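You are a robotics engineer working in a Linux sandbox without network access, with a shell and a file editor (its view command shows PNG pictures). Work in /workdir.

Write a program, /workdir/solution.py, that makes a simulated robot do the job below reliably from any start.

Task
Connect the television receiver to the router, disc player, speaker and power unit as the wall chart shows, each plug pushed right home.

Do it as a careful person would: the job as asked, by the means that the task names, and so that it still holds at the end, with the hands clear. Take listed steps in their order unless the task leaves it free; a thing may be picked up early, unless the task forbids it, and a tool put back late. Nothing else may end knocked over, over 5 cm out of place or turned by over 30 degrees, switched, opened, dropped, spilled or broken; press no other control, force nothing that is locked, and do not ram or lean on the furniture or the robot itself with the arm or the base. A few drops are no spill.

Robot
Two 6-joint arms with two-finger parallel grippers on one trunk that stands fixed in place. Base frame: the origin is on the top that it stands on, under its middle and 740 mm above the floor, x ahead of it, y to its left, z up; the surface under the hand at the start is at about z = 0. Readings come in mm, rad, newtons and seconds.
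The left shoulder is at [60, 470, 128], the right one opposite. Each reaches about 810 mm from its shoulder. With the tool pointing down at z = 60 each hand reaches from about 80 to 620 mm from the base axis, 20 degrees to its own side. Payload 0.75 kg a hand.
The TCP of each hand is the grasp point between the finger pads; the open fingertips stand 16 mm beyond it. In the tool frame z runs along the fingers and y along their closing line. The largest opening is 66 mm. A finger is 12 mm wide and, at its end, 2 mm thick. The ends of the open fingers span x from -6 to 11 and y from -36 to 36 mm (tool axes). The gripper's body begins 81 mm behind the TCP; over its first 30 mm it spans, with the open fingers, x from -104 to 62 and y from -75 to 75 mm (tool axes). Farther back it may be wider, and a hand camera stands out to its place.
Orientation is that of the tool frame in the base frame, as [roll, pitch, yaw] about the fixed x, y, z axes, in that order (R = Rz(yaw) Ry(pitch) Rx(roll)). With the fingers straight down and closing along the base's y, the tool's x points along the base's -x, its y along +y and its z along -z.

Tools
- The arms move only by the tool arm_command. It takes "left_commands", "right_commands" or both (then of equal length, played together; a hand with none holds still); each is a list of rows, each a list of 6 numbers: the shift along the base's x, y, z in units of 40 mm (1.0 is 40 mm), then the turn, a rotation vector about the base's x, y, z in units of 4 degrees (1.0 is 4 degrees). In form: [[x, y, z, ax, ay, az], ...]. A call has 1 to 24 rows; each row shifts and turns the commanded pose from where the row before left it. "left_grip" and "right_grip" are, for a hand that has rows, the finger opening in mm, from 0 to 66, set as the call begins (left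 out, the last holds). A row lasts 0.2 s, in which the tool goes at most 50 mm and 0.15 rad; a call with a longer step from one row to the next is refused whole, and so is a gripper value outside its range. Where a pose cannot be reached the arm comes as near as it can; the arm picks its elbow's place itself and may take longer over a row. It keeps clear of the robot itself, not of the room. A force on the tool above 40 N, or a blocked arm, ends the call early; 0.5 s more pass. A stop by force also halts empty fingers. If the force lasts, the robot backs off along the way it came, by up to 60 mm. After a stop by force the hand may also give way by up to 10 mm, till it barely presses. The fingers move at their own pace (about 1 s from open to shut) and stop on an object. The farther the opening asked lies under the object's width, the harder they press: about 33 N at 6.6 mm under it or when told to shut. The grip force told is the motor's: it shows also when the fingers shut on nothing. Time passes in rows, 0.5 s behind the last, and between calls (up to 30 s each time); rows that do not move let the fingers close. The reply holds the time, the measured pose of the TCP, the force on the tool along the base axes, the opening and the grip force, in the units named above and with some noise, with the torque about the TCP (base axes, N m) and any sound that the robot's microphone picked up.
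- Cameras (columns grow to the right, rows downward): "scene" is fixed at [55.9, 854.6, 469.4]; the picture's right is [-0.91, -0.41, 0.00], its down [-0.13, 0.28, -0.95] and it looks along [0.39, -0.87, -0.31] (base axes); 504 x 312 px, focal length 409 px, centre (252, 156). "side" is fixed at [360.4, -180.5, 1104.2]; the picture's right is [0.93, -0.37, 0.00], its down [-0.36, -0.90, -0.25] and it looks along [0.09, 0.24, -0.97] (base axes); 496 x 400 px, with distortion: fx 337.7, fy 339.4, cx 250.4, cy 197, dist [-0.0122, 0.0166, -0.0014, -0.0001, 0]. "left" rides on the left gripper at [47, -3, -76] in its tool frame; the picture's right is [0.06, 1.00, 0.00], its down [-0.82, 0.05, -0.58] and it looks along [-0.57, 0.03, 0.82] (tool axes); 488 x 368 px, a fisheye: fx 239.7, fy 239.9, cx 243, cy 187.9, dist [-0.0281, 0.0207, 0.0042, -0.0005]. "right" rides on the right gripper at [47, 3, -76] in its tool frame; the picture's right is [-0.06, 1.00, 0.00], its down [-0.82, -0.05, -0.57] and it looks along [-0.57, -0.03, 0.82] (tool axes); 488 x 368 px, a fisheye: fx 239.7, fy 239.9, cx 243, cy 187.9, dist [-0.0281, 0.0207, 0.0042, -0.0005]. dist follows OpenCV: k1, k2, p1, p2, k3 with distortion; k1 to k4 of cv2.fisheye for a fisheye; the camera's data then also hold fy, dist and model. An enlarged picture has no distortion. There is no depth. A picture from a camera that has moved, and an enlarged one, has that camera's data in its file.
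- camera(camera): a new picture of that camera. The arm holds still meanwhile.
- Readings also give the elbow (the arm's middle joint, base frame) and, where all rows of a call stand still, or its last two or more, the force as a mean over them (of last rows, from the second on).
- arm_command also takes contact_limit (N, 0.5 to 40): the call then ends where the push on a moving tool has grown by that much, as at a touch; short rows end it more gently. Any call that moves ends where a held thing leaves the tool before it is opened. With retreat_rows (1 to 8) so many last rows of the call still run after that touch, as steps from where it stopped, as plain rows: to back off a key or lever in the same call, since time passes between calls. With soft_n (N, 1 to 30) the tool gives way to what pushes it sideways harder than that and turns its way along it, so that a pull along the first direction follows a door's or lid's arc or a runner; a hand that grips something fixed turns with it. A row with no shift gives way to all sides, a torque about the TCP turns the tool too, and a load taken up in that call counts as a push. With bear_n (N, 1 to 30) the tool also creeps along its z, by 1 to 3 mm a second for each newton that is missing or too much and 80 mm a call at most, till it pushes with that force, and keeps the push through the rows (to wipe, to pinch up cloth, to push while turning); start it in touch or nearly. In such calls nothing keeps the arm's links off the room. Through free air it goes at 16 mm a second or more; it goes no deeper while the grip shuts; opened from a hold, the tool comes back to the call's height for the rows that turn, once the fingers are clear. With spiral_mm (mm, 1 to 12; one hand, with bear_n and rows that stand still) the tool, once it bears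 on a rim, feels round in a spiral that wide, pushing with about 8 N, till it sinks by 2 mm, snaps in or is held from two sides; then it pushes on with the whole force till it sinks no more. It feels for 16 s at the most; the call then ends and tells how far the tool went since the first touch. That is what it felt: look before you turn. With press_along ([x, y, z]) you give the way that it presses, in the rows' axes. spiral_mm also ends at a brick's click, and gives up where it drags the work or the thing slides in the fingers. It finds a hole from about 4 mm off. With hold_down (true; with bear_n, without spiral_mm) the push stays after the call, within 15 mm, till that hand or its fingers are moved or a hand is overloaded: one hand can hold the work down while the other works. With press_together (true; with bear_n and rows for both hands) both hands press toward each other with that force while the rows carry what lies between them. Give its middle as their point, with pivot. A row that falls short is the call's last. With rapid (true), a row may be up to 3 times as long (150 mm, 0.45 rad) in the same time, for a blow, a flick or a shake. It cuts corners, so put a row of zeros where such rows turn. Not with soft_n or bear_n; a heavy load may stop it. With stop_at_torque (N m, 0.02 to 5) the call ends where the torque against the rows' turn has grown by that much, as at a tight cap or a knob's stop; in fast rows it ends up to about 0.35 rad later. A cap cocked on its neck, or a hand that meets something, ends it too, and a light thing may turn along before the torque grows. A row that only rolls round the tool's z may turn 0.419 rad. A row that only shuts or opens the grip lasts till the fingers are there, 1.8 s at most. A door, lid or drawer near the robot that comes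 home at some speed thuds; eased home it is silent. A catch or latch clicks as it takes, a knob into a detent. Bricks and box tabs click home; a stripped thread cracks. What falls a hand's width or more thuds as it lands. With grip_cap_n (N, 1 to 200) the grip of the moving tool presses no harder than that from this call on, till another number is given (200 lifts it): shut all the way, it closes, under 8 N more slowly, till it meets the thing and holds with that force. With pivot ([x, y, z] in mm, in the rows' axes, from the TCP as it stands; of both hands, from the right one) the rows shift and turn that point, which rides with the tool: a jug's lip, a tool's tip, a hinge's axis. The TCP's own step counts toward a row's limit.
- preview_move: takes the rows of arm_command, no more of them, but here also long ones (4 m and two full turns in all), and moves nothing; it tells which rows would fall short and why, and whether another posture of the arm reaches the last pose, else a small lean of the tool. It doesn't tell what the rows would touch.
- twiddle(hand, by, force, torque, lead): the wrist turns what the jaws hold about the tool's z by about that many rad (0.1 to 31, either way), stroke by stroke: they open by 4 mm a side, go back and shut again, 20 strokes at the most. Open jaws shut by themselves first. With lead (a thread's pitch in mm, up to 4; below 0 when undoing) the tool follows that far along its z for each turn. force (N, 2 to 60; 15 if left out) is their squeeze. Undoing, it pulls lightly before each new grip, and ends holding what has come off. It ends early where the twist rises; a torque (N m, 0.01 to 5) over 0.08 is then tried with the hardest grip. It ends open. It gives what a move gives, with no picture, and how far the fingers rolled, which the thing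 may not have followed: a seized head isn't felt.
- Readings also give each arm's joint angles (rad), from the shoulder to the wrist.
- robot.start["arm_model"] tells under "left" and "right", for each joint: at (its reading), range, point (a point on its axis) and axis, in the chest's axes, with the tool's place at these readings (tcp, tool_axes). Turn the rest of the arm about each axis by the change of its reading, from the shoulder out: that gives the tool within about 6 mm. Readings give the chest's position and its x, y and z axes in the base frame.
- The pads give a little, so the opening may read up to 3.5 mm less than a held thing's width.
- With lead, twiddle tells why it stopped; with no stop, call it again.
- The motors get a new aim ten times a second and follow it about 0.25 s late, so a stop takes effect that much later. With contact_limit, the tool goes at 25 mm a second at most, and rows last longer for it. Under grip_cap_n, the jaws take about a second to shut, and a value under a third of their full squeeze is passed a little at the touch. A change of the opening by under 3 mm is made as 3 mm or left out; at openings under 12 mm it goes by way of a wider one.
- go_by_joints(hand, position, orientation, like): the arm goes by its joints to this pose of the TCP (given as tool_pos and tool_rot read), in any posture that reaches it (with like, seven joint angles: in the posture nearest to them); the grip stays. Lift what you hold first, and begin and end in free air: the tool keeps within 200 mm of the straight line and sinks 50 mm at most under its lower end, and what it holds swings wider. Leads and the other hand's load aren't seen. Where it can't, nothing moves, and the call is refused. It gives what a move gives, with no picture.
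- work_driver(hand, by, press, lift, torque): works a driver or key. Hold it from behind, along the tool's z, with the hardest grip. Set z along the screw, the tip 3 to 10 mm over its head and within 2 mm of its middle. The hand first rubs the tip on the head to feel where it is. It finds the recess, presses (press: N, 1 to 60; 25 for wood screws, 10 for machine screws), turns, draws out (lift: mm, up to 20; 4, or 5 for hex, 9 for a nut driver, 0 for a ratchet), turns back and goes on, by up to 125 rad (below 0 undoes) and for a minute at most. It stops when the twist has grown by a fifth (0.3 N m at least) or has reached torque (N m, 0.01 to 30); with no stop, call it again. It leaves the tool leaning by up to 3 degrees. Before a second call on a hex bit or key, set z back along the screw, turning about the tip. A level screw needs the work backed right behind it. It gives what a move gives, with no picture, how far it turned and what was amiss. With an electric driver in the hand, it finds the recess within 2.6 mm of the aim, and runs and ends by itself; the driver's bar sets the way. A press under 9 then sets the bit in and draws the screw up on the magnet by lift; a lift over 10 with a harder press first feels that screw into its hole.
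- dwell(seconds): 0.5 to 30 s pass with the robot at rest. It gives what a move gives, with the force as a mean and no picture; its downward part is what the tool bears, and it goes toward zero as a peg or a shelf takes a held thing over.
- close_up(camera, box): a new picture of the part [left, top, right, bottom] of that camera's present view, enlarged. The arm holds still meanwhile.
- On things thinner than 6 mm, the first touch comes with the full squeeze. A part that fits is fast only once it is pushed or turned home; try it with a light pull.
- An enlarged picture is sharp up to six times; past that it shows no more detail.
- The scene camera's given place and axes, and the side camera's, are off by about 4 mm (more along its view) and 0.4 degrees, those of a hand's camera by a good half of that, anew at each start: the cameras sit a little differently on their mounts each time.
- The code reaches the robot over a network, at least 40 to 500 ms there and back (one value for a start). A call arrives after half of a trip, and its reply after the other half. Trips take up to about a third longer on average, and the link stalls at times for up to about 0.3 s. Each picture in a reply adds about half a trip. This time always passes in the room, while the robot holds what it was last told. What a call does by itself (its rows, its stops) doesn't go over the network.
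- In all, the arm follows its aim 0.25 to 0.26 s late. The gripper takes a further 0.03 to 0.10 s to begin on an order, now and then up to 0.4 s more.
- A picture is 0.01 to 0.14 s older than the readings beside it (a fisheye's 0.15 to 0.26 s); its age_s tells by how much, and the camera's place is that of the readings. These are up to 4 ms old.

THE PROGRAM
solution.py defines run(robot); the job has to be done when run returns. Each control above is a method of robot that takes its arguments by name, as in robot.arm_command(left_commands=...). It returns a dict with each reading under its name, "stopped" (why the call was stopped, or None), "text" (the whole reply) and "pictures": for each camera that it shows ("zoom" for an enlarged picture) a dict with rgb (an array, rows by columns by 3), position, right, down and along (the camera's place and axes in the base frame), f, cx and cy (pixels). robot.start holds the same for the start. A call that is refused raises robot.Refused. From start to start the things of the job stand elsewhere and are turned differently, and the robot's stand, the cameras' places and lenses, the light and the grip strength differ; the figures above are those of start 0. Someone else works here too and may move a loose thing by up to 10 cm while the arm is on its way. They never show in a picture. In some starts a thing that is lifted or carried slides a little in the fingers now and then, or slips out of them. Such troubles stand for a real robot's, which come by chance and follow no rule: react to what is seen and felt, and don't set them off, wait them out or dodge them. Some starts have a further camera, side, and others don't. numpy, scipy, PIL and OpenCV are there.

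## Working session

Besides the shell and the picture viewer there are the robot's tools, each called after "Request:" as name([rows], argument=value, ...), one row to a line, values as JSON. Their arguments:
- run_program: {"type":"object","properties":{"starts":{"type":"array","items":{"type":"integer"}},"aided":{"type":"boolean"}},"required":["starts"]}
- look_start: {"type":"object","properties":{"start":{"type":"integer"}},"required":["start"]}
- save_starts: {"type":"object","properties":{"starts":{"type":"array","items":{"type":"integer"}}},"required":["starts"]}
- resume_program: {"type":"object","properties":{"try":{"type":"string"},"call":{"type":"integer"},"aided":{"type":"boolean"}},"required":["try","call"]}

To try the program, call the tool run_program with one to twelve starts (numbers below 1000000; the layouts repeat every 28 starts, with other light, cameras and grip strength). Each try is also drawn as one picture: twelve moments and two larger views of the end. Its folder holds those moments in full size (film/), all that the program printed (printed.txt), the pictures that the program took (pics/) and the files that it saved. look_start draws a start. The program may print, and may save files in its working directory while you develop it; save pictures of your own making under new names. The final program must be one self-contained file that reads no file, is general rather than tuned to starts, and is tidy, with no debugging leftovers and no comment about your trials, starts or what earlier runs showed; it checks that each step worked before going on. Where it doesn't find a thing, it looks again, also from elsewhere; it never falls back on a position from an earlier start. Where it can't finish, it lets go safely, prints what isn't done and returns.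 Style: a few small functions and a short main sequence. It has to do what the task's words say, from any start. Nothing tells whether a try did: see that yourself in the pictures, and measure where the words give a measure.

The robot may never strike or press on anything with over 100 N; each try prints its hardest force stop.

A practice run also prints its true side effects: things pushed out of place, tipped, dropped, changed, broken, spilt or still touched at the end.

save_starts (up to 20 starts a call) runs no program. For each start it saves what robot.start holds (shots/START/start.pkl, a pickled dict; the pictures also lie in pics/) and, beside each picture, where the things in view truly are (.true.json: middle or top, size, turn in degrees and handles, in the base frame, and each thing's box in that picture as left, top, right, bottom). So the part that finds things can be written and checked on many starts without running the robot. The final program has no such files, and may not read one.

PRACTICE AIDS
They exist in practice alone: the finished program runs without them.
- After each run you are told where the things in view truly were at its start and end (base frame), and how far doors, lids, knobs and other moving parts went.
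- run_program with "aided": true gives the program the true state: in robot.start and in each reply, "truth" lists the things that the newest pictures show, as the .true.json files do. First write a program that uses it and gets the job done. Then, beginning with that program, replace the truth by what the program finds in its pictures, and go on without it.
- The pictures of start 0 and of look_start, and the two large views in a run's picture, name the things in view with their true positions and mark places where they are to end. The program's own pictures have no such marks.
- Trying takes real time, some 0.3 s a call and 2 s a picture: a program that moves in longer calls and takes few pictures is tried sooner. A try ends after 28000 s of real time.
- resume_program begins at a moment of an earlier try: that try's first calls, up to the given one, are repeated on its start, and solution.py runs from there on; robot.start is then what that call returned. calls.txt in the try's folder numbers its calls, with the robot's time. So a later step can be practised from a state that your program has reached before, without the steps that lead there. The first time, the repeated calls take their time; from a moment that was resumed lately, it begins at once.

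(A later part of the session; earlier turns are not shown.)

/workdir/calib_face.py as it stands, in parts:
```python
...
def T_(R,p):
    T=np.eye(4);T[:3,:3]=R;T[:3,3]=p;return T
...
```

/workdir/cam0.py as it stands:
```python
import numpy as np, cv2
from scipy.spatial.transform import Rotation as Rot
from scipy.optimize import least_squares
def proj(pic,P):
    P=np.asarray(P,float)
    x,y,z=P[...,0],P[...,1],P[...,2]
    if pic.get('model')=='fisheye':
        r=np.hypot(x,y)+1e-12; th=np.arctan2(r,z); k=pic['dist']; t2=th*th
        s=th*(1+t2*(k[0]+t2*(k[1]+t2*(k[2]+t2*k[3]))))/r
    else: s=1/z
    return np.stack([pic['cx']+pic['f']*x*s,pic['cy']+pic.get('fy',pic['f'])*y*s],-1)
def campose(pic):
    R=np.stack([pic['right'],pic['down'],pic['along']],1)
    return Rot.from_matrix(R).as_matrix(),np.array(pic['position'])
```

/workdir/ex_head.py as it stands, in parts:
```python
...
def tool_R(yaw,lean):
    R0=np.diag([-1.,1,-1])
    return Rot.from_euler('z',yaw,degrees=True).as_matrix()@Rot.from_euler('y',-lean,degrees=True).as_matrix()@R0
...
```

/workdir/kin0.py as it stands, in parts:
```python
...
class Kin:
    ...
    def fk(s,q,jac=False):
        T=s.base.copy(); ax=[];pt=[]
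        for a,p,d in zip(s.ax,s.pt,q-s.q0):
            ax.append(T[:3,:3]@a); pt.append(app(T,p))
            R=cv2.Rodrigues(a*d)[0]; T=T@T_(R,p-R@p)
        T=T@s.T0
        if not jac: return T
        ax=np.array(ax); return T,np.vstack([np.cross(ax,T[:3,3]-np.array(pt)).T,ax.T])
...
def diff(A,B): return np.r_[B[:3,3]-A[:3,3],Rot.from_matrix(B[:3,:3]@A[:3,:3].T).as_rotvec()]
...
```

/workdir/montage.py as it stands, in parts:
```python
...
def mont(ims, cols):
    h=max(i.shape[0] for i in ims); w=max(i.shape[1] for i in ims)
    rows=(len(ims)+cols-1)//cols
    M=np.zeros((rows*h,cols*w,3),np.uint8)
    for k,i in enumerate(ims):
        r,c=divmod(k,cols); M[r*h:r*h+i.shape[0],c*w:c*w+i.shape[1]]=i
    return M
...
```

```bash
cd /workdir; cat src/c_fit.py src/d_plugs.py kin0.py ex_head.py montage.py
```

```text
# ---------------------------------------------------------------- fitting a model to pictures

def edge_equations(view, image, pose, points, normals, tangents, reach):
    """Finds the model's edges in the image, which grows brighter along their normals.

    Gives their offsets (mm), how a twist of the model would change these, the offsets'
    precision and the edges' contrast.
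    """
    spots = apply(pose, points)
    ways = normals @ pose[:3, :3].T
    pixels_per_mm = norm(view.project(spots + 0.1 * ways) - view.project(spots), axis=1) * 10
    pitch = np.maximum(0.6 / pixels_per_mm, reach / 12)
    line = spots[:, None] + ways[:, None] * (pitch[:, None] * np.arange(-13, 14))[..., None]
    side = (tangents @ pose[:3, :3].T * (1.2 / pixels_per_mm)[:, None])[:, None]
    profiles = sum(view.sample(image, line + k * side) for k in (-1, 0, 1)) / 3
    within = abs(np.arange(-13, 14)) * pitch[:, None] <= reach + 2 * pitch[:, None]
    ends = np.clip(np.arange(27), within.argmax(1)[:, None], 26 - within.argmax(1)[:, None])
    steps, contrast = steepest(np.take_along_axis(profiles, ends, 1))
    offsets = steps * pitch
    offsets[abs(offsets) > reach] = np.nan
    across = np.cross(points - inv(pose)[:3, 3], tangents)
    across /= np.sum(across * normals, 1, keepdims=True)
    slopes = np.c_[across, np.cross(points, across)]
    return offsets, slopes, np.hypot(0.3 / pixels_per_mm, 0.04), contrast / pitch / pixels_per_mm


def fit(measure, guess, spread, reaches, start=None):
    """Moves a pose till its edges meet those measured, held to the guess by its covariance.

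    Gives the pose and the information (inverse covariance) that the edges carry.
    """
    pose = guess if start is None else start
    for reach in reaches:
        offsets, slopes, sigma, trust = measure(pose, reach)
        seen = np.isfinite(offsets) & (trust > 0)
        offsets, slopes, sigma, trust = offsets[seen], slopes[seen], sigma[seen], trust[seen]
        strayed = gap(np.eye(4), inv(guess) @ pose)
        step = np.zeros(6)
        for width in np.geomspace(reach, reach / 4, 5):
            miss = (offsets - slopes @ step) / np.maximum(width, 2 * sigma)
            weights = trust / sigma ** 2 / (1 + miss ** 2) ** 2
            information = slopes.T * weights @ slopes
            step = np.linalg.solve(information + inv(spread),
                                   slopes.T @ (weights * offsets) - inv(spread) @ strayed)
        pose = pose @ twist(step)
    return pose, information


def flatten(view, image, pose, left, right, top, bottom, scale):
    """The picture as it would look printed on the plane x = 0 of a pose."""
    ys = left - (np.arange(round((left - right) * scale)) + 0.5) / scale
    zs = top - (np.arange(round((top - bottom) * scale)) + 0.5) / scale
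    ys, zs = np.meshgrid(ys, zs)
    return view.sample(image, apply(pose, np.stack([0 * ys, ys, zs], -1)))


def edge_field(image, floor):
    """The direction of the image's edges, at full length where they are clear."""
    slope = np.nan_to_num(np.stack(np.gradient(cv2.GaussianBlur(image, (5, 5), 1.0)), -1))
    return (slope / np.hypot(norm(slope, axis=-1, keepdims=True), floor)).astype(np.float32)


def match_front(view, front, pose, span, reach, scale=2):
    """Slides a span (left, right) of the front's drawing over the picture.

    Gives the best agreement (0 to 1) and the pose there.
    """
    left, right = min(span[0], front.width / 2), max(span[1], -front.width / 2)
    top = min(front.height, 136)
    rows = slice((front.height - top) * front.SCALE, None)
    cols = slice(*(round((front.width / 2 - y) * front.SCALE) for y in (left, right)))
    drawing = cv2.resize(front.drawing[rows, cols], (round((left - right) * scale),
                         round(top * scale)), interpolation=cv2.INTER_AREA)
    model = edge_field(drawing, 0.04)
    flat = flatten(view, view.grey, pose, left + reach[0], right - reach[0],
                   top + reach[1], -reach[1], scale)
    scores = cv2.matchTemplate(edge_field(flat, 1.5), model, cv2.TM_CCORR)
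    _, best, _, (u, v) = cv2.minMaxLoc(scores)
    return (best / norm(model, axis=-1).sum(),
            pose @ shift(0, reach[0] - u / scale, reach[1] - v / scale))


def fit_front(views, front, guess, spread, start=None, reaches=(2, 2, 1.5, 1, 1, 0.7)):
    """The front's pose in the camera's frame, its information, and how many edges agree."""
    tangents = np.cross([1, 0, 0], front.normals)

    def measure(pose, reach):
        parts = []
        for view in views:
            offsets, slopes, sigma, contrast = edge_equations(
                view, view.grey, pose, front.points, front.normals, tangents, reach)
            parts.append((offsets, slopes, sigma, 0.1 * np.clip(contrast / 3 - 0.25, 0, 1)))
        return [np.concatenate(column) for column in zip(*parts)]

    pose, information = fit(measure, guess, spread, reaches, start)
    offsets, _, sigma, trust = measure(pose, 1.0)
    return pose, information, 10 * trust[abs(offsets) < 2 * sigma].sum()

# ---------------------------------------------------------------- plugs

# A plug's frame: origin in the middle of its body's front, x along the metal tip, z up.
# Each lead: colour, body width and height, whether the body is round, length of the tip.
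LEADS = {
    "network": ((1.0, 0.80, 0.10), 14, 13, False, 13),
    "video": ((0.22, 0.50, 1.0), 20, 12, False, 9),
    "audio": ((0.22, 1.0, 0.30), 12, 12, True, 14),
    "power": ((1.0, 0.13, 0.11), 13, 13, True, 10),
}
BODY, SLEEVE = 30, 10       # lengths of a plug's body and of the cone behind it


class Lead:
    """What the plugs of a lead look like."""

    def __init__(self, name, corner=1.8, sleeve=(4.0, 3.0)):
        self.name = name
        colour, self.width, self.height, self.round, self.tip = LEADS[name]
        self.colour = np.array(colour)
        self.parts = [self._body(corner), np.vstack([self._ring(-BODY, sleeve[0]),
                                                     self._ring(-BODY - SLEEVE, sleeve[1])])]

    @staticmethod
    def _ring(x, radius):
        angles = np.linspace(0, 2 * np.pi, 32, endpoint=False)
        return np.stack([x + 0 * angles, radius * np.cos(angles), radius * np.sin(angles)], 1)

    def _body(self, corner):
        arc = np.linspace(0, np.pi / 2, 5)
        if self.round:
            rear = [self._ring(corner * (1 - np.sin(a)) - BODY,
                               self.width / 2 - corner * (1 - np.cos(a))) for a in arc]
            return np.vstack([self._ring(0, self.width / 2), *rear])
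        ball = np.array([(np.sin(a), np.cos(a) * np.cos(b), np.cos(a) * np.sin(b))
                         for a in arc for b in arc])
        octant = np.array([BODY, self.width, self.height]) / 2 + corner * (ball - 1)
        return np.vstack([octant * signs - [BODY / 2, 0, 0]
                          for signs in itertools.product((-1, 1), repeat=3)])

    def tint(self, view):
        """How much of the lead's colour, and none of the table's, each pixel holds."""
        white = view.white
        hue = self.colour * white
        hue = hue - white * (hue @ white) / (white @ white)
        return view.rgb @ (hue / norm(hue)).astype(np.float32)

    def outline(self, pose):
        """Points on the outline that the camera sees, with inward normals and tangents."""
        eye = inv(pose)[:3, 3]
        found = []
        for part in self.parts:
            seen = apply(pose, part)
            flat = seen[:, :2] / seen[:, 2:]
            hull = cv2.convexHull(flat.astype(np.float32), returnPoints=False).ravel()
            hull = np.r_[hull, hull[0]]
            along = np.r_[0, np.cumsum(norm(np.diff(flat[hull], axis=0), axis=1))]
            marks = np.arange(0, along[-1], 0.6 / pose[2, 3])
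            side = np.searchsorted(along, marks, "right") - 1
            points = np.stack([np.interp(marks, along, part[hull, k]) for k in range(3)], 1)
            normals = np.cross(part[hull[side + 1]] - eye, part[hull[side]] - eye)
            normals *= np.sign(np.sum(normals * (part.mean(0) - points), 1))[:, None]
            tangents = np.cross(normals, points - eye)
            found.append((points, normals / norm(normals, axis=1)[:, None],
                          tangents / norm(tangents, axis=1)[:, None]))
        return [np.concatenate(column) for column in zip(*found)]

    def fit(self, view, guess, spread, reaches=(4, 3, 2, 1.5, 1, 0.7, 0.5)):
        """The plug's pose in the camera's frame, and the share of its outline that agrees."""
        tint = self.tint(view)

        def measure(pose, reach):
            points, normals, tangents = self.outline(pose)
            offsets, slopes, sigma, _ = edge_equations(
                view, tint, pose, points, normals, tangents, reach)
            steps = np.nan_to_num(offsets)[:, None] + 8 * sigma[:, None] * [-1, 1]
            outside, inside = np.nan_to_num(view.sample(
                tint, apply(pose, points[:, None] + normals[:, None] * steps[..., None]))).T
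            clean = np.clip(2.5 * (inside - outside) / (abs(inside) + 3) - 1, 0, 1)
            return offsets, slopes, sigma, 0.2 * clean * (inside > 4)

        pose, information = fit(measure, guess, spread, reaches)
        offsets, _, sigma, trust = measure(pose, 0.8)
        return pose, np.mean((abs(offsets) < 0.2 + 2 * sigma) & (trust > 0.05))

from calib_face import *
np.set_printoptions(suppress=True,linewidth=160)
J6=[0,1,3,4,5,6]
class Kin:
    def __init__(s,st,h):
        m=st['arm_model'][h]; s.h=h
        s.q0=np.array(m['at'])[J6]; s.ax=np.array(m['axis'])[J6]; s.ax/=np.linalg.norm(s.ax,axis=1,keepdims=True)
        c=np.array(st['chest position']); A=np.array(st['chest axes']).T
        s.base=T_(Rot.from_matrix(A).as_matrix(),c)
        s.pt=np.array(m['point'])[J6]
        s.T0=T_(Rot.from_matrix(np.array(m['tool_axes']).T).as_matrix(),m['tcp'])
    def fk(s,q,jac=False):
        T=s.base.copy(); ax=[];pt=[]
        for a,p,d in zip(s.ax,s.pt,q-s.q0):
            ax.append(T[:3,:3]@a); pt.append(app(T,p))
            R=cv2.Rodrigues(a*d)[0]; T=T@T_(R,p-R@p)
        T=T@s.T0
        if not jac: return T
        ax=np.array(ax); return T,np.vstack([np.cross(ax,T[:3,3]-np.array(pt)).T,ax.T])
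    def ik(s,T,q):
        for i in range(8):
            A,J=s.fk(q,True); q=q+np.linalg.solve(J,diff(A,T))
        return q
def diff(A,B): return np.r_[B[:3,3]-A[:3,3],Rot.from_matrix(B[:3,:3]@A[:3,:3].T).as_rotvec()]
def rpose(r,h): return T_(Rot.from_euler('xyz',r[h+'_tool_rot']).as_matrix(),r[h+'_tool_pos'])
def rq(r,h): return np.array(r[h+'_joint angles'])[J6]
if __name__=='__main__':
    st=pickle.load(open('shots/3/start.pkl','rb')); L=pickle.load(open('survey3.pkl','rb'))
    for h in('left','right'):
        K=Kin(st,h); print(st['chest position'],st['chest axes'])
        for t,l in L.items():
            r=l[0]
            if h in r['pictures']:
                d=diff(K.fk(rq(r,h)),rpose(r,h)); C=np.linalg.inv(rpose(r,h))@T_(*campose(r['pictures'][h]))
                print(t,d[:3].round(1),(d[3:]*1000).round(1),rq(r,h),r['chest position'],C[:3,3].round(1),Rot.from_matrix(C[:3,:3]).as_rotvec().round(3))
import numpy as np, pickle, time
from scipy.spatial.transform import Rotation as Rot

def pose(r,h):
    return np.array(r[h+'_tool_pos']), Rot.from_euler('xyz', r[h+'_tool_rot']).as_matrix()
def tool_R(yaw,lean):
    R0=np.diag([-1.,1,-1])
    return Rot.from_euler('z',yaw,degrees=True).as_matrix()@Rot.from_euler('y',-lean,degrees=True).as_matrix()@R0
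class Arm:
    def __init__(s,robot,h):
        s.robot=robot;s.h=h;s.p,s.R=pose(robot.start,h)
    def go(s,p,R,grip=None,**kw):
        d=np.array(p)-s.p; rv=Rot.from_matrix(R@s.R.T).as_rotvec()
        n=int(max(np.ceil(np.linalg.norm(d)/30),np.ceil(np.linalg.norm(rv)/0.1),1))
        rows=[list(d/n/40)+list(np.degrees(rv)/n/4)]*n+[[0]*6]*2
        if grip is not None: kw[s.h+'_grip']=grip
        for i in range(0,len(rows),24):
            r=s.robot.arm_command(**{s.h+'_commands':rows[i:i+24]},**kw)
            if r['stopped']:
                print('stopped',r['stopped']); s.p,s.R=pose(r,s.h); return r
        s.p=np.array(p,float);s.R=R
        return r
import pickle, numpy as np, cv2, sys
def mont(ims, cols):
    h=max(i.shape[0] for i in ims); w=max(i.shape[1] for i in ims)
    rows=(len(ims)+cols-1)//cols
    M=np.zeros((rows*h,cols*w,3),np.uint8)
    for k,i in enumerate(ims):
        r,c=divmod(k,cols); M[r*h:r*h+i.shape[0],c*w:c*w+i.shape[1]]=i
    return M
if __name__=='__main__':
    for cam in ['scene','side','left']:
        for part in range(2):
            ims=[]
            for s in range(part*14,part*14+14):
                st=pickle.load(open(f'shots/{s}/start.pkl','rb'))
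                if cam in st['pictures']:
                    im=st['pictures'][cam]['rgb'][:,:,::-1].copy()
                    cv2.putText(im,str(s),(5,25),0,1,(0,255,255),2)
                    ims.append(im)
            cv2.imwrite(f'v/m_{cam}{part}.png',mont(ims,4))
```

```bash
cd /workdir; cat solution.py | head -80; cat calib_plug.py calib_face.py | head -120; python -c "
import pickle,json
st=pickle.load(open('shots/0/start.pkl','rb'))
print(st.keys()); print(st['arm_model']['left']); print(st['text'][:1500])
"; ls shots/0 shots/0/pics; cat shots/0/pics/*side*.true.json | head -c 3000
```

```text
import numpy as np, pickle, time
from scipy.spatial.transform import Rotation as Rot

def pose(r,h):
    return np.array(r[h+'_tool_pos']), Rot.from_euler('xyz', r[h+'_tool_rot']).as_matrix()
def tool_R(yaw,lean):
    R0=np.diag([-1.,1,-1])
    return Rot.from_euler('z',yaw,degrees=True).as_matrix()@Rot.from_euler('y',-lean,degrees=True).as_matrix()@R0
class Arm:
    def __init__(s,robot,h):
        s.robot=robot;s.h=h;s.p,s.R=pose(robot.start,h)
    def go(s,p,R,grip=None,**kw):
        d=np.array(p)-s.p; rv=Rot.from_matrix(R@s.R.T).as_rotvec()
        n=int(max(np.ceil(np.linalg.norm(d)/30),np.ceil(np.linalg.norm(rv)/0.1),1))
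        rows=[list(d/n/40)+list(np.degrees(rv)/n/4)]*n+[[0]*6]*2
        if grip is not None: kw[s.h+'_grip']=grip
        for i in range(0,len(rows),24):
            r=s.robot.arm_command(**{s.h+'_commands':rows[i:i+24]},**kw)
            if r['stopped']:
                print('stopped',r['stopped']); s.p,s.R=pose(r,s.h); return r
        s.p=np.array(p,float);s.R=R
        return r
import cv2
J6=[0,1,3,4,5,6]
def T_(R,p):
    T=np.eye(4);T[:3,:3]=R;T[:3,3]=p;return T
def app(T,P): return P@T[:3,:3].T+T[:3,3]
class Kin:
    def __init__(s,st,h):
        m=st['arm_model'][h]; s.h=h
        s.q0=np.array(m['at'])[J6]; s.ax=np.array(m['axis'])[J6]; s.ax/=np.linalg.norm(s.ax,axis=1,keepdims=True)
        c=np.array(st['chest position']); A=np.array(st['chest axes']).T
        s.base=T_(Rot.from_matrix(A).as_matrix(),c)
        s.pt=np.array(m['point'])[J6]
        s.T0=T_(Rot.from_matrix(np.array(m['tool_axes']).T).as_matrix(),m['tcp'])
    def fk(s,q,jac=False):
        T=s.base.copy(); ax=[];pt=[]
        for a,p,d in zip(s.ax,s.pt,q-s.q0):
            ax.append(T[:3,:3]@a); pt.append(app(T,p))
            R=cv2.Rodrigues(a*d)[0]; T=T@T_(R,p-R@p)
        T=T@s.T0
        if not jac: return T
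        ax=np.array(ax); return T,np.vstack([np.cross(ax,T[:3,3]-np.array(pt)).T,ax.T])
    def ik(s,T,q):
        for i in range(8):
            A,J=s.fk(q,True); q=q+np.linalg.solve(J,diff(A,T))
        return q
def diff(A,B): return np.r_[B[:3,3]-A[:3,3],Rot.from_matrix(B[:3,:3]@A[:3,:3].T).as_rotvec()]
def rpose(r,h): return T_(Rot.from_euler('xyz',r[h+'_tool_rot']).as_matrix(),r[h+'_tool_pos'])
def rq(r,h): return np.array(r[h+'_joint angles'])[J6]
def run(robot):
    log=[]; rng=np.random.default_rng(0)
    tr=robot.start['truth']; tr=tr['things'] if isinstance(tr,dict) else tr
    d=[t for t in tr if t['name']=='disc player'][0]['centre']
    x0,y0=d[0]-75,d[1]-233
    A={h:Arm(robot,h) for h in ('left','right')}
    A['right'].go([300,-300,250],tool_R(0,0))
    for h,sg in (('left',1),('right',-1)):
        a=A[h]; K=Kin(robot.start,h)
        def go(tag,p,R,pic=True,**kw):
            r=a.go(p,R,**kw); r.pop('truth',None)
            z=robot.close_up(camera=h,box=[133,0,353,220])['pictures']['zoom'] if pic else None
            log.append((h,tag,T_(a.R,a.p),r,z)); return r
        # wide poses
        for k in range(14):
            y=sg*rng.uniform(0,250); yaw=rng.uniform(-25,25)+sg*y*sg*-.03; lean=rng.uniform(10,55); z=rng.uniform(70,150)
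            dist=(z+40)*np.tan(np.radians(lean+15))*.7
            go('wide',[x0-np.clip(dist,70 if lean>30 else 110,200),y0+y,z],tool_R(yaw,lean))
        # joint steps
        p=np.array([x0-50,y0+sg*60,80]); R=tool_R(0,38); r=go('base',p,R); q=K.ik(T_(R,p),rq(r,h))
        for j in range(6):
            amp=[.012,.012,.02,.05,.04,.06][j]
            for s in (1,2,1.5,1,.5,0,-.5,-1,-2,-1,0):
                qq=q.copy(); qq[j]+=amp*s; T=K.fk(qq); go(f'j{j}',T[:3,3],T[:3,:3])
        # push on the receiver's front with shut fingers
        p=np.array([x0-35,y0+sg*45,70]); go('base',p,R,grip=0)
        for s in (0,10,20,25,30,35,40,45,50,55,45,35,25,15,0):
            r=go('push',p+[s,0,0],R); print(h,s,np.round(np.array(r[h+'_tool_pos'])-p,1),r[h+'_tool_rot'],r[h+'_ft_force'],r[h+'_wrist_torque'])
            if r[h+'_ft_force'][0]<-28: break
        go('base',p,R,grip=66)
import time,pickle
from lib0 import *
import lib0
from montage import mont
from scipy.optimize import least_squares
np.set_printoptions(suppress=True,linewidth=160,precision=2)
def centre_init(v,L,W):
    g=inv(v.pose)@W
    t=L.tint(v); m=(t>.45*np.percentile(t,99)).astype(np.uint8)
    k=int(9*v.lens['f']/norm(g[:3,3])); m=cv2.morphologyEx(m,cv2.MORPH_OPEN,cv2.getStructuringElement(cv2.MORPH_ELLIPSE,(k,k)))
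    ys,xs=np.nonzero(m); c=apply(g,[-15,0,0]); ray=np.array([(xs.mean()-v.lens['cx'])/v.lens['f'],(ys.mean()-v.lens['cy'])/v.lens['f'],1])
    g[:3,3]+=ray*c[2]-c
    return g
def draw(v,L,T,crop=True):
    im=(255*(v.lens['rgb'][:,:,::-1]/255.)**.7).astype(np.uint8).copy()
    for u in v.project(apply(T,L.outline(T)[0])): cv2.circle(im,(int(round(u[0]*16)),int(round(u[1]*16))),12,(255,255,255),-1,cv2.LINE_AA,4)
    return im[::-1,::-1]
if __name__=='__main__':
    S=pickle.load(open('survey3.pkl','rb')); H=pickle.load(open('held1.pkl','rb'))
    jobs=[('video',S['vid_top'],385,228,-26),('video',S['vid_side'],385,228,-26),('network',S['net_top'],332,154,29),('network',S['net_side'],332,154,29),('power',S['pow_top'],436,-36,-16),('audio',S['aud_top'],320,-166,16),('audio',S['aud_side'],320,-166,16)]
    for n,t,x,y,a in [('network','net',374,199,-2),('video','vid',351,252,8),('audio','aud',441,-186,-34),('power','pow',429,-72,-2)]:
        for k in '012': jobs.append((n,H[t+k],x,y,a))
    ims=[];out=[]
    for n,l,x,y,a in jobs:
        v=View(l[1]['pictures']['zoom']); L=Lead(n)
        g=centre_init(v,L,shift(x,y,6.5)@turn('z',a)@shift(14))
        sp=np.diag([10,10,10,.08,.1,.1])**2
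        T,sh=L.fit(v,g,sp,(4,4,4,3,3,2,1.5,1,.7,.5))
        m=L.tint(v)>.6*np.percentile(L.tint(v),99); c=np.median(v.rgb[m]/v.white,0)
        print(n,round(sh,2),(v.pose@T)[:3,3],Rotation.from_matrix((v.pose@T)[:3,:3]).as_euler('xyz',degrees=True),c/c.max(),v.white)
        ims.append(draw(v,L,T)); out.append((n,v,T))
    pickle.dump(out,open('plugfits.pkl','wb'))
    cv2.imwrite('v/a.png',mont([ims[i] for i in (0,1,2,3,4,5,6,9,15)],3))
from cam0 import *
import pickle,sys
def T_(R,p):
    T=np.eye(4);T[:3,:3]=R;T[:3,3]=p;return T
def app(T,P): return P@T[:3,:3].T+T[:3,3]
def nudge(T,x): return T@T_(Rot.from_rotvec(x[:3]).as_matrix(),x[3:])
G0=dict(v0=8.,v1=23.,vw=2.,net_w=20.6,net_h=18.4,vid_w=23.5,vid_h=13.6,aud_r=7.1,pow_r=7.3,line_w=20.6,line_h=17.6,
 net_hw=12.8,net_hh=9.,vid_hw=15.6,vid_hh=5.6,aud_hr=2.4,pow_hr=3.4,
 receiver_z=44.,disc_z=43.,router_z=44.,router_z2=99.,speaker_z=43.,power_z=44.,rec_p=44.,rec_o=0.,disc_y1=40.,disc_y2=-40.,router_y=0.,speaker_y=0.,power_y=0.,cone_z=122.,cone_r=35.,cone_ri=33.,bot=0.)
DEV={'receiver':(280,90),'disc':(160,85),'router':(62,160),'speaker':(88,170),'power':(66,90)}
def socks(n,g):
    if n=='receiver': return [(k,g['rec_o']+g['rec_p']*(2.5-i),g['receiver_z']) for i,k in enumerate(['net','vid','vid','aud','aud','pow'])]
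    if n=='disc': return [('aud',g['disc_y1'],g['disc_z']),('vid',g['disc_y2'],g['disc_z'])]
    if n=='router': return [('net',g['router_y'],g['router_z']),('line',g['router_y'],g['router_z2'])]
    if n=='speaker': return [('aud',g['speaker_y'],g['speaker_z'])]
    return [('pow',g['power_y'],g['power_z'])]
def rect(y,z,w,h,s,nw,nh):
    o=[]
    for t in np.linspace(-.35,.35,nw) if nw>1 else [0]: o+=[(y+t*w,z+h/2,0,-s),(y+t*w,z-h/2,0,s)]
    for t in np.linspace(-.35,.35,nh): o+=[(y+w/2,z+t*h,-s,0),(y-w/2,z+t*h,s,0)]
    return o
def circ(y,z,r,s,n):
    return [(y+r*np.cos(a),z+r*np.sin(a),-s*np.cos(a),-s*np.sin(a)) for a in np.arange(n)*2*np.pi/n]
def edges(n,g):
    W,H=DEV[n];o=[]
    for y in np.arange(W/2-10,-W/2+10,-5): o+=rect(y,(g['v0']+g['v1'])/2,g['vw'],g['v1']-g['v0'],-1,1,3)
    s=-1 if n=='router' else 1
    for k,y,z in socks(n,g):
        if k in('aud','pow'): o+=circ(y,z,g[k+'_r'],s,32)+circ(y,z,g[k+'_hr'],-1,12)
        else:
            o+=rect(y,z,g[k+'_w'],g[k+'_h'],s,12,8)
            if k!='line': o+=rect(y,z,g[k+'_hw'],g[k+'_hh'],-1,6,4)
    if n=='speaker': o+=circ(0,g['cone_z'],g['cone_ri'],-1,40)
    o=np.array(o,float)
    return np.c_[0*o[:,0],o[:,:2]],np.c_[0*o[:,0],o[:,2:]]
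def gray(pic):
    if '_g' not in pic: pic['_g']=cv2.GaussianBlur(pic['rgb'].astype(np.float32).mean(2),(0,0),.8)
    return pic['_g']
def samp(img,uv,bv=np.nan):
    uv=uv.astype(np.float32)
    return cv2.remap(img,uv[...,0],uv[...,1],cv2.INTER_LINEAR,borderMode=cv2.BORDER_CONSTANT,borderValue=bv)
def template(n,g,S):
    W,H=DEV[n]; K=8
    im=np.full((int(H*K),int(W*K)),.5,np.float32)
    px=lambda y,z:(int(round((W/2-y)*K)),int(round((H-z)*K)))
    for y in np.arange(W/2-10,-W/2+10,-5): cv2.rectangle(im,px(y+1,23),px(y-1,8),.45 if n in('receiver','speaker') else .3,-1)
    s=.35 if n=='router' else (.65 if n=='disc' else 1)
    for k,y,z in socks(n,g):
        if k in('aud','pow'): cv2.circle(im,px(y,z),int(g[k+'_r']*K),s,-1); cv2.circle(im,px(y,z),int(g[k+'_hr']*K),.25,-1)
        else:
            cv2.rectangle(im,px(y+g[k+'_w']/2,z+g[k+'_h']/2),px(y-g[k+'_w']/2,z-g[k+'_h']/2),s,-1)
            k='net' if k=='line' else k
            cv2.rectangle(im,px(y+g[k+'_hw']/2,z+g[k+'_hh']/2),px(y-g[k+'_hw']/2,z-g[k+'_hh']/2),.2,-1)
    return cv2.resize(im,(int(W*S),int(H*S)),interpolation=cv2.INTER_AREA)
def rectify(pic,T,y0,y1,z0,z1,S):
    yy,zz=np.meshgrid(y0-(np.arange(int((y0-y1)*S))+.5)/S,z1-(np.arange(int((z1-z0)*S))+.5)/S)
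    return samp(gray(pic),proj(pic,app(T,np.stack([0*yy,yy,zz],-1))))
def band(im,S):
    ok=np.isfinite(im).astype(np.float32); im=np.nan_to_num(im)
    b=lambda s:cv2.GaussianBlur(im,(0,0),s*S)/(cv2.GaussianBlur(ok,(0,0),s*S)+1e-4)
    return (b(.6)-b(3))*ok
def coarse(pic,T,n,g,yc):
    S=2;W,H=DEV[n]
    t=band(template(n,g,S),S)
    ya,yb=min(W/2-3,yc+55),max(-W/2+3,yc-55)
    t=t[int((H-54)*S):int((H-4)*S),int((W/2-ya)*S):int((W/2-yb)*S)]
    best=(-1,)
    for dx in np.arange(-20,21,4):
      for roll in np.arange(-8,8.1,2):
        T1=nudge(T,np.array([np.radians(roll),0,0,dx,0,0])); T1=T1@T_(np.eye(3),[0,0,0])
        im=band(rectify(pic,T1,ya+30,yb-30,-26,84,S),S)
        c=cv2.matchTemplate(im,t,cv2.TM_CCOEFF_NORMED)
        _,m,_,(u,v)=cv2.minMaxLoc(c)
        if m>best[0]: best=(m,nudge(T1,np.array([0,0,0,0,30-u/S,30-v/S])))
    return best
def measure(pic,T,P,N,reach):
    st=np.arange(-reach,reach+.01,.1)
    uv=proj(pic,app(T,P[:,None]+N[:,None]*st[None,:,None]))
    pr=samp(gray(pic),uv); d=(pr[:,2:]-pr[:,:-2]); ok=np.isfinite(d).all(1); d=np.nan_to_num(d)
    d=cv2.GaussianBlur(d,(7,1),1.2)
    k=d.argmax(1); ok&=(k>0)&(k<d.shape[1]-1); k=np.clip(k,1,d.shape[1]-2); i=np.arange(len(k))
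    a,b,c=d[i,k-1],d[i,k],d[i,k+1]; ok&=b>1.0
    off=st[k+1]+.1*np.clip(.5*(a-c)/(a-2*b+c-1e-9),-.5,.5)
    return proj(pic,app(T,P+N*off[:,None])),ok,b
def resid(pic,T,P,N,uv):
    a=proj(pic,app(T,P)); t=proj(pic,app(T,P+np.cross(N,[1,0,0])*.1))-a; t/=np.linalg.norm(t,axis=1,keepdims=True)
    d=uv-a
dict_keys(['stopped', 'text', 't', 'left_tool_pos', 'left_tool_rot', 'left_ft_force', 'left_wrist_torque', 'left_opening', 'left_grasp_force', 'left_joint angles', 'left_elbow', 'right_tool_pos', 'right_tool_rot', 'right_ft_force', 'right_wrist_torque', 'right_opening', 'right_grasp_force', 'right_joint angles', 'right_elbow', 'chest position', 'chest axes', 'pictures', 'arm_model'])
{'at': [0.89012, 0.20246, 0.0, 1.23918, 0.00035, 1.71618, 0.88523], 'range': [[-3.05433, 3.05433], [-1.81514, 1.22173], [0.0, 0.0], [0.03491, 3.10669], [-3.05433, 3.05433], [-1.8326, 2.19911], [-3.05433, 3.05433]], 'point': [[60.0, 470.0, -48.0], [60.0, 470.0, 0.0], [60.0, 470.0, 0.0], [134.7, 377.8, 281.9], [259.5, 223.7, 307.7], [321.9, 146.6, 320.6], [320.8, 147.9, 215.9]], 'axis': [[0.0, 0.0, -1.0], [0.7771, 0.6293, 0.0], [0.0, 0.0, 0.0], [0.7771, 0.6293, 0.0], [-0.6241, 0.7707, -0.1288], [0.7772, 0.6293, -0.0003], [0.0103, -0.0124, 0.9999]], 'slides': [False, False, False, False, False, False, False], 'tcp': [319.9, 149.1, 120.9], 'tool_axes': [[-0.9999, 0.0041, 0.0096], [0.0042, 0.9999, 0.0123], [-0.0096, 0.0124, -0.9999]]}
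t: 0.0
left_tool_pos: [319.8, 149.3, 249.0]
left_tool_rot: [3.129, -0.011, 3.138]
left_ft_force: [0.1, -0.6, 0.2]
left_wrist_torque: [0.0, -0.01, 0.01]
left_opening: 66.0
left_grasp_force: 0.1
left_joint angles: [0.89, 0.202, 0.0, 1.239, 0.0, 1.716, 0.885]
left_elbow: [135.0, 378.0, 410.0]
right_tool_pos: [337.1, -105.6, 248.6]
right_tool_rot: [-3.128, -0.007, -3.136]
right_ft_force: [0.3, 0.4, 0.0]
right_wrist_torque: [-0.03, -0.01, 0.03]
right_opening: 66.0
right_grasp_force: 0.2
right_joint angles: [0.922, 0.384, 0.0, 0.97, -0.002, 1.803, 0.915]
right_elbow: [160.9, -335.8, 384.0]
chest position: [0.0, 0.2, 128.0]
chest axes: [[1.0, 0.0004, 0.0], [-0.0004, 1.0, 0.0], [0.0, 0.0, 1.0]]
shots/0:
pics
start.pkl

shots/0/pics:
000_left.json
000_left.png
000_left.true.json
000_right.json
000_right.png
000_right.true.json
000_scene.json
000_scene.png
000_scene.true.json
000_side.json
000_side.png
000_side.true.json
{"time_s": 0.0, "things": [{"name": "network lead", "centre": [310.0, 122.0, 3.0], "corners": [[244.0, 108.0, 2.0], [389.0, 53.0, 7.0], [410.0, 155.0, 7.0], [261.0, 168.0, 2.0]], "top_z": 7.0, "box": [181, 184, 232, 221]}, {"name": "network plug", "centre": [434.0, 150.0, 7.0], "size": [14.0, 13.0, 53.0], "yaw": -102.0, "tilt": 90, "foot_top_z": [0.0, 13.0], "box": [227, 180, 242, 186]}, {"name": "network plug", "centre": [413.0, 48.0, 7.0], "size": [14.0, 13.0, 53.0], "yaw": -102.0, "tilt": 90, "foot_top_z": [0.0, 13.0], "box": [231, 210, 248, 216]}, {"name": "video lead", "centre": [229.0, 203.0, 4.0], "corners": [[166.0, 181.0, 3.0], [308.0, 130.0, 6.0], [329.0, 233.0, 6.0], [193.0, 257.0, 2.0]], "top_z": 6.0, "box": [151, 173, 201, 208]}, {"name": "video plug", "centre": [350.0, 227.0, 6.0], "size": [20.0, 12.0, 49.0], "yaw": -104.0, "tilt": 90, "foot_top_z":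 [0.0, 12.0], "box": [202, 169, 211, 175]}, {"name": "video plug", "centre": [330.0, 125.0, 6.0], "size": [20.0, 12.0, 49.0], "yaw": -104.0, "tilt": 89, "foot_top_z": [0.0, 12.0], "box": [201, 197, 216, 204]}, {"name": "audio lead", "centre": [277.0, -200.0, 4.0], "corners": [[222.0, -167.0, 5.0], [233.0, -250.0, 2.0], [375.0, -240.0, 6.0], [360.0, -136.0, 6.0]], "top_z": 6.0, "box": [216, 282, 260, 323]}, {"name": "audio plug", "centre": [385.0, -133.0, 6.0], "size": [12.0, 12.0, 54.0], "yaw": -84.0, "tilt": 90, "foot_top_z": [-1.0, 13.0], "box": [247, 264, 259, 272]}, {"name": "audio plug", "centre": [400.0, -237.0, 6.0], "size": [12.0, 12.0, 54.0], "yaw": -83.0, "tilt": 90, "foot_top_z": [0.0, 13.0], "box": [260, 293, 276, 302]}, {"name": "power lead", "centre": [322.0, -117.0, 3.0], "corners": [[266.0, -154.0, 2.0], [412.0, -171.0, 7.0], [415.0, -67.0, 7.0], [274.0, -74.0, 2.0]], "top_z": 7.0, "box": [221, 276, 263, 291]}, {"name": "power plug", "centre": [438.0, -68.0, 7.0], "size": [13.0, 13.0, 50.0], "yaw": -92.0, "tilt": 90, "foot_top_z": [0.0, 13.0]}, {"name": "power plug", "centre": [434.0, -172.0, 7.0], "size": [13.0, 13.0, 50.0], "yaw": -92.0, "tilt": 90, "foot_top_z": [0.0, 13.0], "box": [263, 270, 278, 277]}, {"name": "speaker", "centre": [574.0, -192.0, 85.0], "size": [88.0, 150.0, 170.0], "yaw": -90.0, "tilt": 0, "foot_top_z": [0.0, 170.0], "box": [287, 235, 355, 285]}, {"name": "receiver", "centre": [574.0, 5.0, 45.0], "size": [280.0, 150.0, 90.0], "yaw": -90.0, "tilt": 0, "foot_top_z": [0.0, 90.0], "box": [253, 155, 332, 255]}, {"name": "disc player", "centre": [574.0, 238.0, 43.0], "size": [160.0, 150.0, 85.0], "yaw": -90.0, "tilt": 0, "foot_top_z": [0.0, 85.0], "box": [234, 110, 293, 175]}, {"name": "power unit", "centre": [574.0, -282.0, 45.0], "size":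 [66.0, 150.0, 90.0], "yaw": -90.0, "tilt": 0, "foot_top_z": [0.0, 90.0], "box": [299, 271, 358, 312]}]}
```

View /workdir/start0/pics/000_side.png

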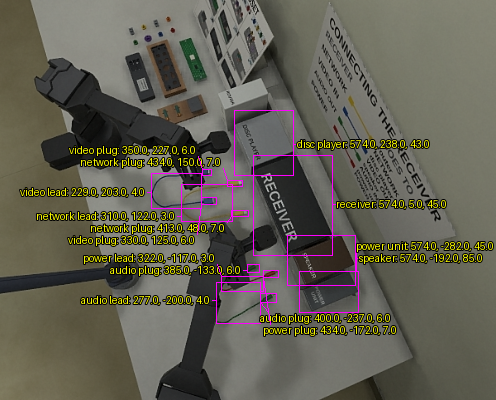

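View /workdir/start0/pics/000_scene.png

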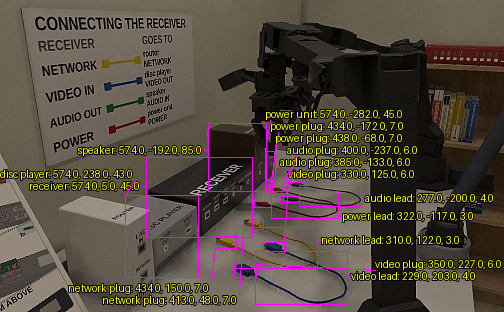

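```bash
cd /workdir; cat calib_face3.py | head -60; cat > iksurvey.py <<'E'
from kin0 import *
from ex_head import tool_R
import json,glob
def things(s):
    D={}
    for f in glob.glob(f'shots/{s}/pics/*.true.json'):
        for t in json.load(open(f))['things']: D[(t['name'],tuple(t['centre']))]=t
    return list(D.values())
def track(K,T):
    q=K.q0.copy(); A=K.fk(q); d=diff(A,T)
    for t in np.linspace(0,1,25)[1:]:
        B=T_(Rot.from_rotvec(d[3:]*t).as_matrix()@A[:3,:3],A[:3,3]+d[:3]*t)
        for i in range(3):
            C,J=K.fk(q,True); W=np.diag([1,1,1,200,200,200.]); J=W@J
            q=q+np.linalg.solve(J.T@J+25*np.eye(6),J.T@W@diff(C,B))
    return q,np.linalg.norm(diff(K.fk(q),T)[:3])
if __name__=='__main__':
    st=pickle.load(open('shots/0/start.pkl','rb')); K=Kin(st,'left')
    for x0 in (449,499):
      for y in (400,360,260,200,100,0,-70):
        print(x0,y,end=': ')
        for L in (20,30,38,45):
            q,e=track(K,T_(tool_R(0,L),[x0-22,y,54])); print(L,np.degrees(q[[1,2,3,4]]).round().astype(int),'' if e<2 else 'X',end=' | ')
        print()
    for s in range(28):
        T=things(s); r=[t for t in T if t['name']=='receiver'][0]['centre']
        print(s,int(r[0]-75),int(r[1]),' '.join(f"{t['name'][0]}({t['centre'][0]:.0f},{t['centre'][1]:.0f},{t['centre'][2]:.0f},{t['yaw']+90:.0f})" for t in sorted(T,key=lambda t:(t['name'],t['centre'][1])) if 'plug' in t['name']))
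E
python iksurvey.py
```

```text
from calib_face import *
g,F=pickle.load(open('facefits2.pkl','rb'))
S=8; out={}
for n,(W,H) in DEV.items():
    num=0;den=0
    st=[];ws=[]
    for t,m,pics,T in F:
        if m!=n: continue
        for p in pics:
            p.pop('_g',None); p['_g']=p['rgb'].astype(np.float32).mean(2)
            im=rectify(p,T,W/2+4,-W/2-4,-4,H+4,S)
            z=abs((T[:3,3]+T[:3,2]*44)[2]); res=p['f']/z
            if res>2.8: st.append(im); ws.append(res)
    st=np.array(st); 
    ref=[np.nanmedian(s[int((H+4-35)*S):int((H+4-27)*S),8*S:-8*S]) for s in st]
    st=np.array([s/r for s,r in zip(st,ref) if np.isfinite(r)])
    out[n]=np.nanmedian(st,0); print(n,len(st),np.round(ws,1))
pickle.dump(out,open('faceavg.pkl','wb'))
v=lambda n:np.clip(np.nan_to_num(out[n])/np.nanpercentile(out[n],99.5)*255,0,255).astype(np.uint8)
a=v('receiver'); b=np.hstack([np.pad(v(n)[-140*S:],((max(0,140*S-v(n).shape[0]),0),(0,0))) for n in('disc','router','speaker','power')])
a=np.pad(a,((0,0),(0,b.shape[1]-a.shape[1])))
cv2.imwrite('v/a.png',cv2.resize(np.vstack([a,b]),None,fx=.5,fy=.5,interpolation=cv2.INTER_AREA))
449 400: 20 [  2 126  -8  33]  | 30 [ -1 133 -22  20]  | 38 [ -2 139 -57  12]  | 45 [  -2  143 -112   13]  | 
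449 360: 20 [  4 123 -12  35]  | 30 [  1 131 -29  23]  | 38 [  0 136 -61  17]  | 45 [  0 140 -98  18]  | 
449 260: 20 [ 11 113 -18  41]  | 30 [  9 120 -36  32]  | 38 [  8 125 -57  29]  | 45 [  9 128 -78  29]  | 
449 200: 20 [ 17 104 -19  45]  | 30 [ 15 110 -35  38]  | 38 [ 15 115 -53  35]  | 45 [ 15 119 -70  35]  | 
449 100: 20 [ 30  84 -19  56]  | 30 [ 27  90 -33  49]  | 38 [ 27  95 -46  45]  | 45 [ 27  98 -59  45]  | 
449 0: 20 [ 47  52 -18  71]  | 30 [ 44  61 -29  63]  | 38 [ 42  67 -40  58]  | 45 [ 42  71 -50  56]  | 
449 -70: 20 [ 83 -19 -17 105] X | 30 [ 72   6 -26  88] X | 38 [ 62  29 -36  75]  | 45 [ 59  38 -44  69]  | 
499 400: 20 [ 10 115  -7  36]  | 30 [  7 123 -17  22]  | 38 [  5 129 -44  12]  | 45 [   5  133 -106   10]  | 
499 360: 20 [ 11 113 -10  37]  | 30 [  8 121 -24  24]  | 38 [  7 126 -51  16]  | 45 [  7 131 -93  15]  | 
499 260: 20 [ 18 103 -15  43]  | 30 [ 15 110 -31  33]  | 38 [ 14 116 -52  27]  | 45 [ 14 120 -75  26]  | 
499 200: 20 [ 24  94 -16  48]  | 30 [ 21 101 -31  38]  | 38 [ 20 107 -49  34]  | 45 [ 20 111 -67  33]  | 
499 100: 20 [ 36  72 -17  59]  | 30 [ 33  81 -30  50]  | 38 [ 32  86 -43  45]  | 45 [ 31  90 -56  43]  | 
499 0: 20 [ 58  31 -16  79]  | 30 [ 51  47 -27  66]  | 38 [ 48  56 -37  60]  | 45 [ 47  61 -47  56]  | 
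499 -70: 20 [ 69  12 -16  88] X | 30 [ 76  -1 -24  89] X | 38 [ 66  21 -33  75] X | 45 [ 73  10 -40  76] X | 
0 499 5 a(400,-237,6,7) a(385,-133,6,6) n(413,48,7,-12) n(434,150,7,-12) p(434,-172,7,-2) p(438,-68,7,-2) v(330,125,6,-14) v(350,227,6,-14)
1 499 5 a(383,-272,6,-34) a(441,-186,6,-34) n(370,95,7,-2) n(374,199,7,-2) p(429,-72,7,-2) p(432,33,7,-2) v(351,252,6,8) v(336,355,6,8)
2 449 -45 a(345,-309,6,-17) a(373,-212,6,-17) n(396,37,7,17) n(365,136,7,17) p(347,-148,7,9) p(338,-48,7,7) v(314,86,6,12) v(292,187,6,12)
3 499 5 a(320,-166,6,16) a(290,-66,6,16) n(381,63,7,25) n(332,154,7,29) p(407,-135,7,-16) p(436,-36,7,-16) v(385,228,6,-26) v(430,321,6,-26)
4 499 -95 a(406,-396,6,-14) a(430,-295,6,-14) n(311,-123,7,-18) n(326,-28,7,-21) p(390,-173,7,-3) p(396,-69,7,-3) v(305,26,6,-17) v(365,132,6,-3)
5 499 5 a(370,-240,6,11) a(351,-139,6,12) n(325,-26,7,2) n(321,78,7,2) p(434,-148,7,23) p(394,-52,7,23) v(422,296,6,23) v(381,392,6,23)
6 449 -45 a(383,-347,6,9) a(366,-245,6,9) n(306,4,7,-28) n(357,94,7,-28) p(401,-87,7,-2) p(405,17,7,-2) v(252,82,6,-8) v(270,185,6,-11)
7 499 5 a(411,-169,6,-4) a(418,-66,6,-4) n(449,-28,7,1) n(447,76,7,1) p(348,-129,7,-14) p(377,-25,7,-5) v(334,243,6,14) v(309,344,6,14)
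8 499 5 a(313,-222,6,11) a(295,-118,7,11) n(445,-44,7,26) n(398,49,7,27) p(412,-196,7,-6) p(425,-93,7,-8) v(401,262,6,-9) v(417,365,6,-9)
9 499 5 a(362,-166,6,17) a(332,-67,6,17) n(381,81,7,-17) n(412,180,7,-17) p(412,-88,7,27) p(366,5,7,27) v(453,278,6,13) v(430,379,6,13)
10 499 5 a(320,-138,6,-15) a(346,-40,6,-16) n(427,103,7,9) n(413,206,7,8) p(361,19,7,2) p(357,119,7,10) v(398,252,6,9) v(382,355,6,9)
11 499 5 a(449,-247,6,21) a(411,-150,6,21) n(304,-29,7,-21) n(340,68,7,-21) p(440,-27,7,9) p(424,76,7,9) v(334,217,6,7) v(322,320,6,7)
12 499 -45 a(432,-372,6,4) a(424,-268,6,4) n(390,20,7,-32) n(445,108,7,-32) p(383,-132,7,-25) p(427,-38,7,-25) v(331,186,6,18) v(300,286,6,18)
13 499 -45 a(418,-364,6,19) a(384,-265,6,19) n(351,-88,7,-14) n(376,13,7,-14) p(339,-136,7,-17) p(370,-36,7,-18) v(343,194,6,-35) v(403,279,6,-35)
14 499 5 a(336,-282,6,-23) a(377,-186,6,-23) n(394,57,7,16) n(371,153,7,18) p(363,-108,7,-14) p(388,-7,7,-14) v(372,261,6,-7) v(385,364,6,-7)
15 449 5 a(314,-272,6,-33) a(365,-182,6,-32) n(334,84,7,-21) n(371,181,7,-21) p(363,-68,7,9) p(361,33,7,17) v(262,145,6,-1) v(272,250,6,1)
16 449 5 a(343,-253,6,-1) a(345,-149,6,-1) n(324,53,7,-5) n(333,156,7,-5) p(326,-88,7,8) p(311,15,7,8) v(294,243,6,14) v(269,344,6,14)
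17 449 -45 a(385,-292,6,4) a(377,-188,6,4) n(313,16,7,5) n(303,119,7,5) p(321,-122,7,1) p(318,-17,7,1) v(254,194,6,-37) v(317,278,6,-37)Traceback (most recent call last):
  File "/workdir/iksurvey.py", line 26, in <module>
    T=things(s); r=[t for t in T if t['name']=='receiver'][0]['centre']
                   ~~~~~~~~~~~~~~~~~~~~~~~~~~~~~~~~~~~~~~~^^^
IndexError: list index out of range
```

```bash
cd /workdir; python -c "
import pickle,cv2,numpy as np
from montage import mont
H=pickle.load(open('held1.pkl','rb')); st=pickle.load(open('shots/1/start.pkl','rb'))
ims=[st['pictures']['left']['rgb'],st['pictures']['right']['rgb']]
for t in ['net0','net2','net4','net5']:
    ims.append(list(H[t][0]['pictures'].values())[0]['rgb'])
cv2.imwrite('v/a.png',mont([np.ascontiguousarray(i[::-1,::-1,::-1]) for i in ims],3))
"
```

```text
(no output)
```

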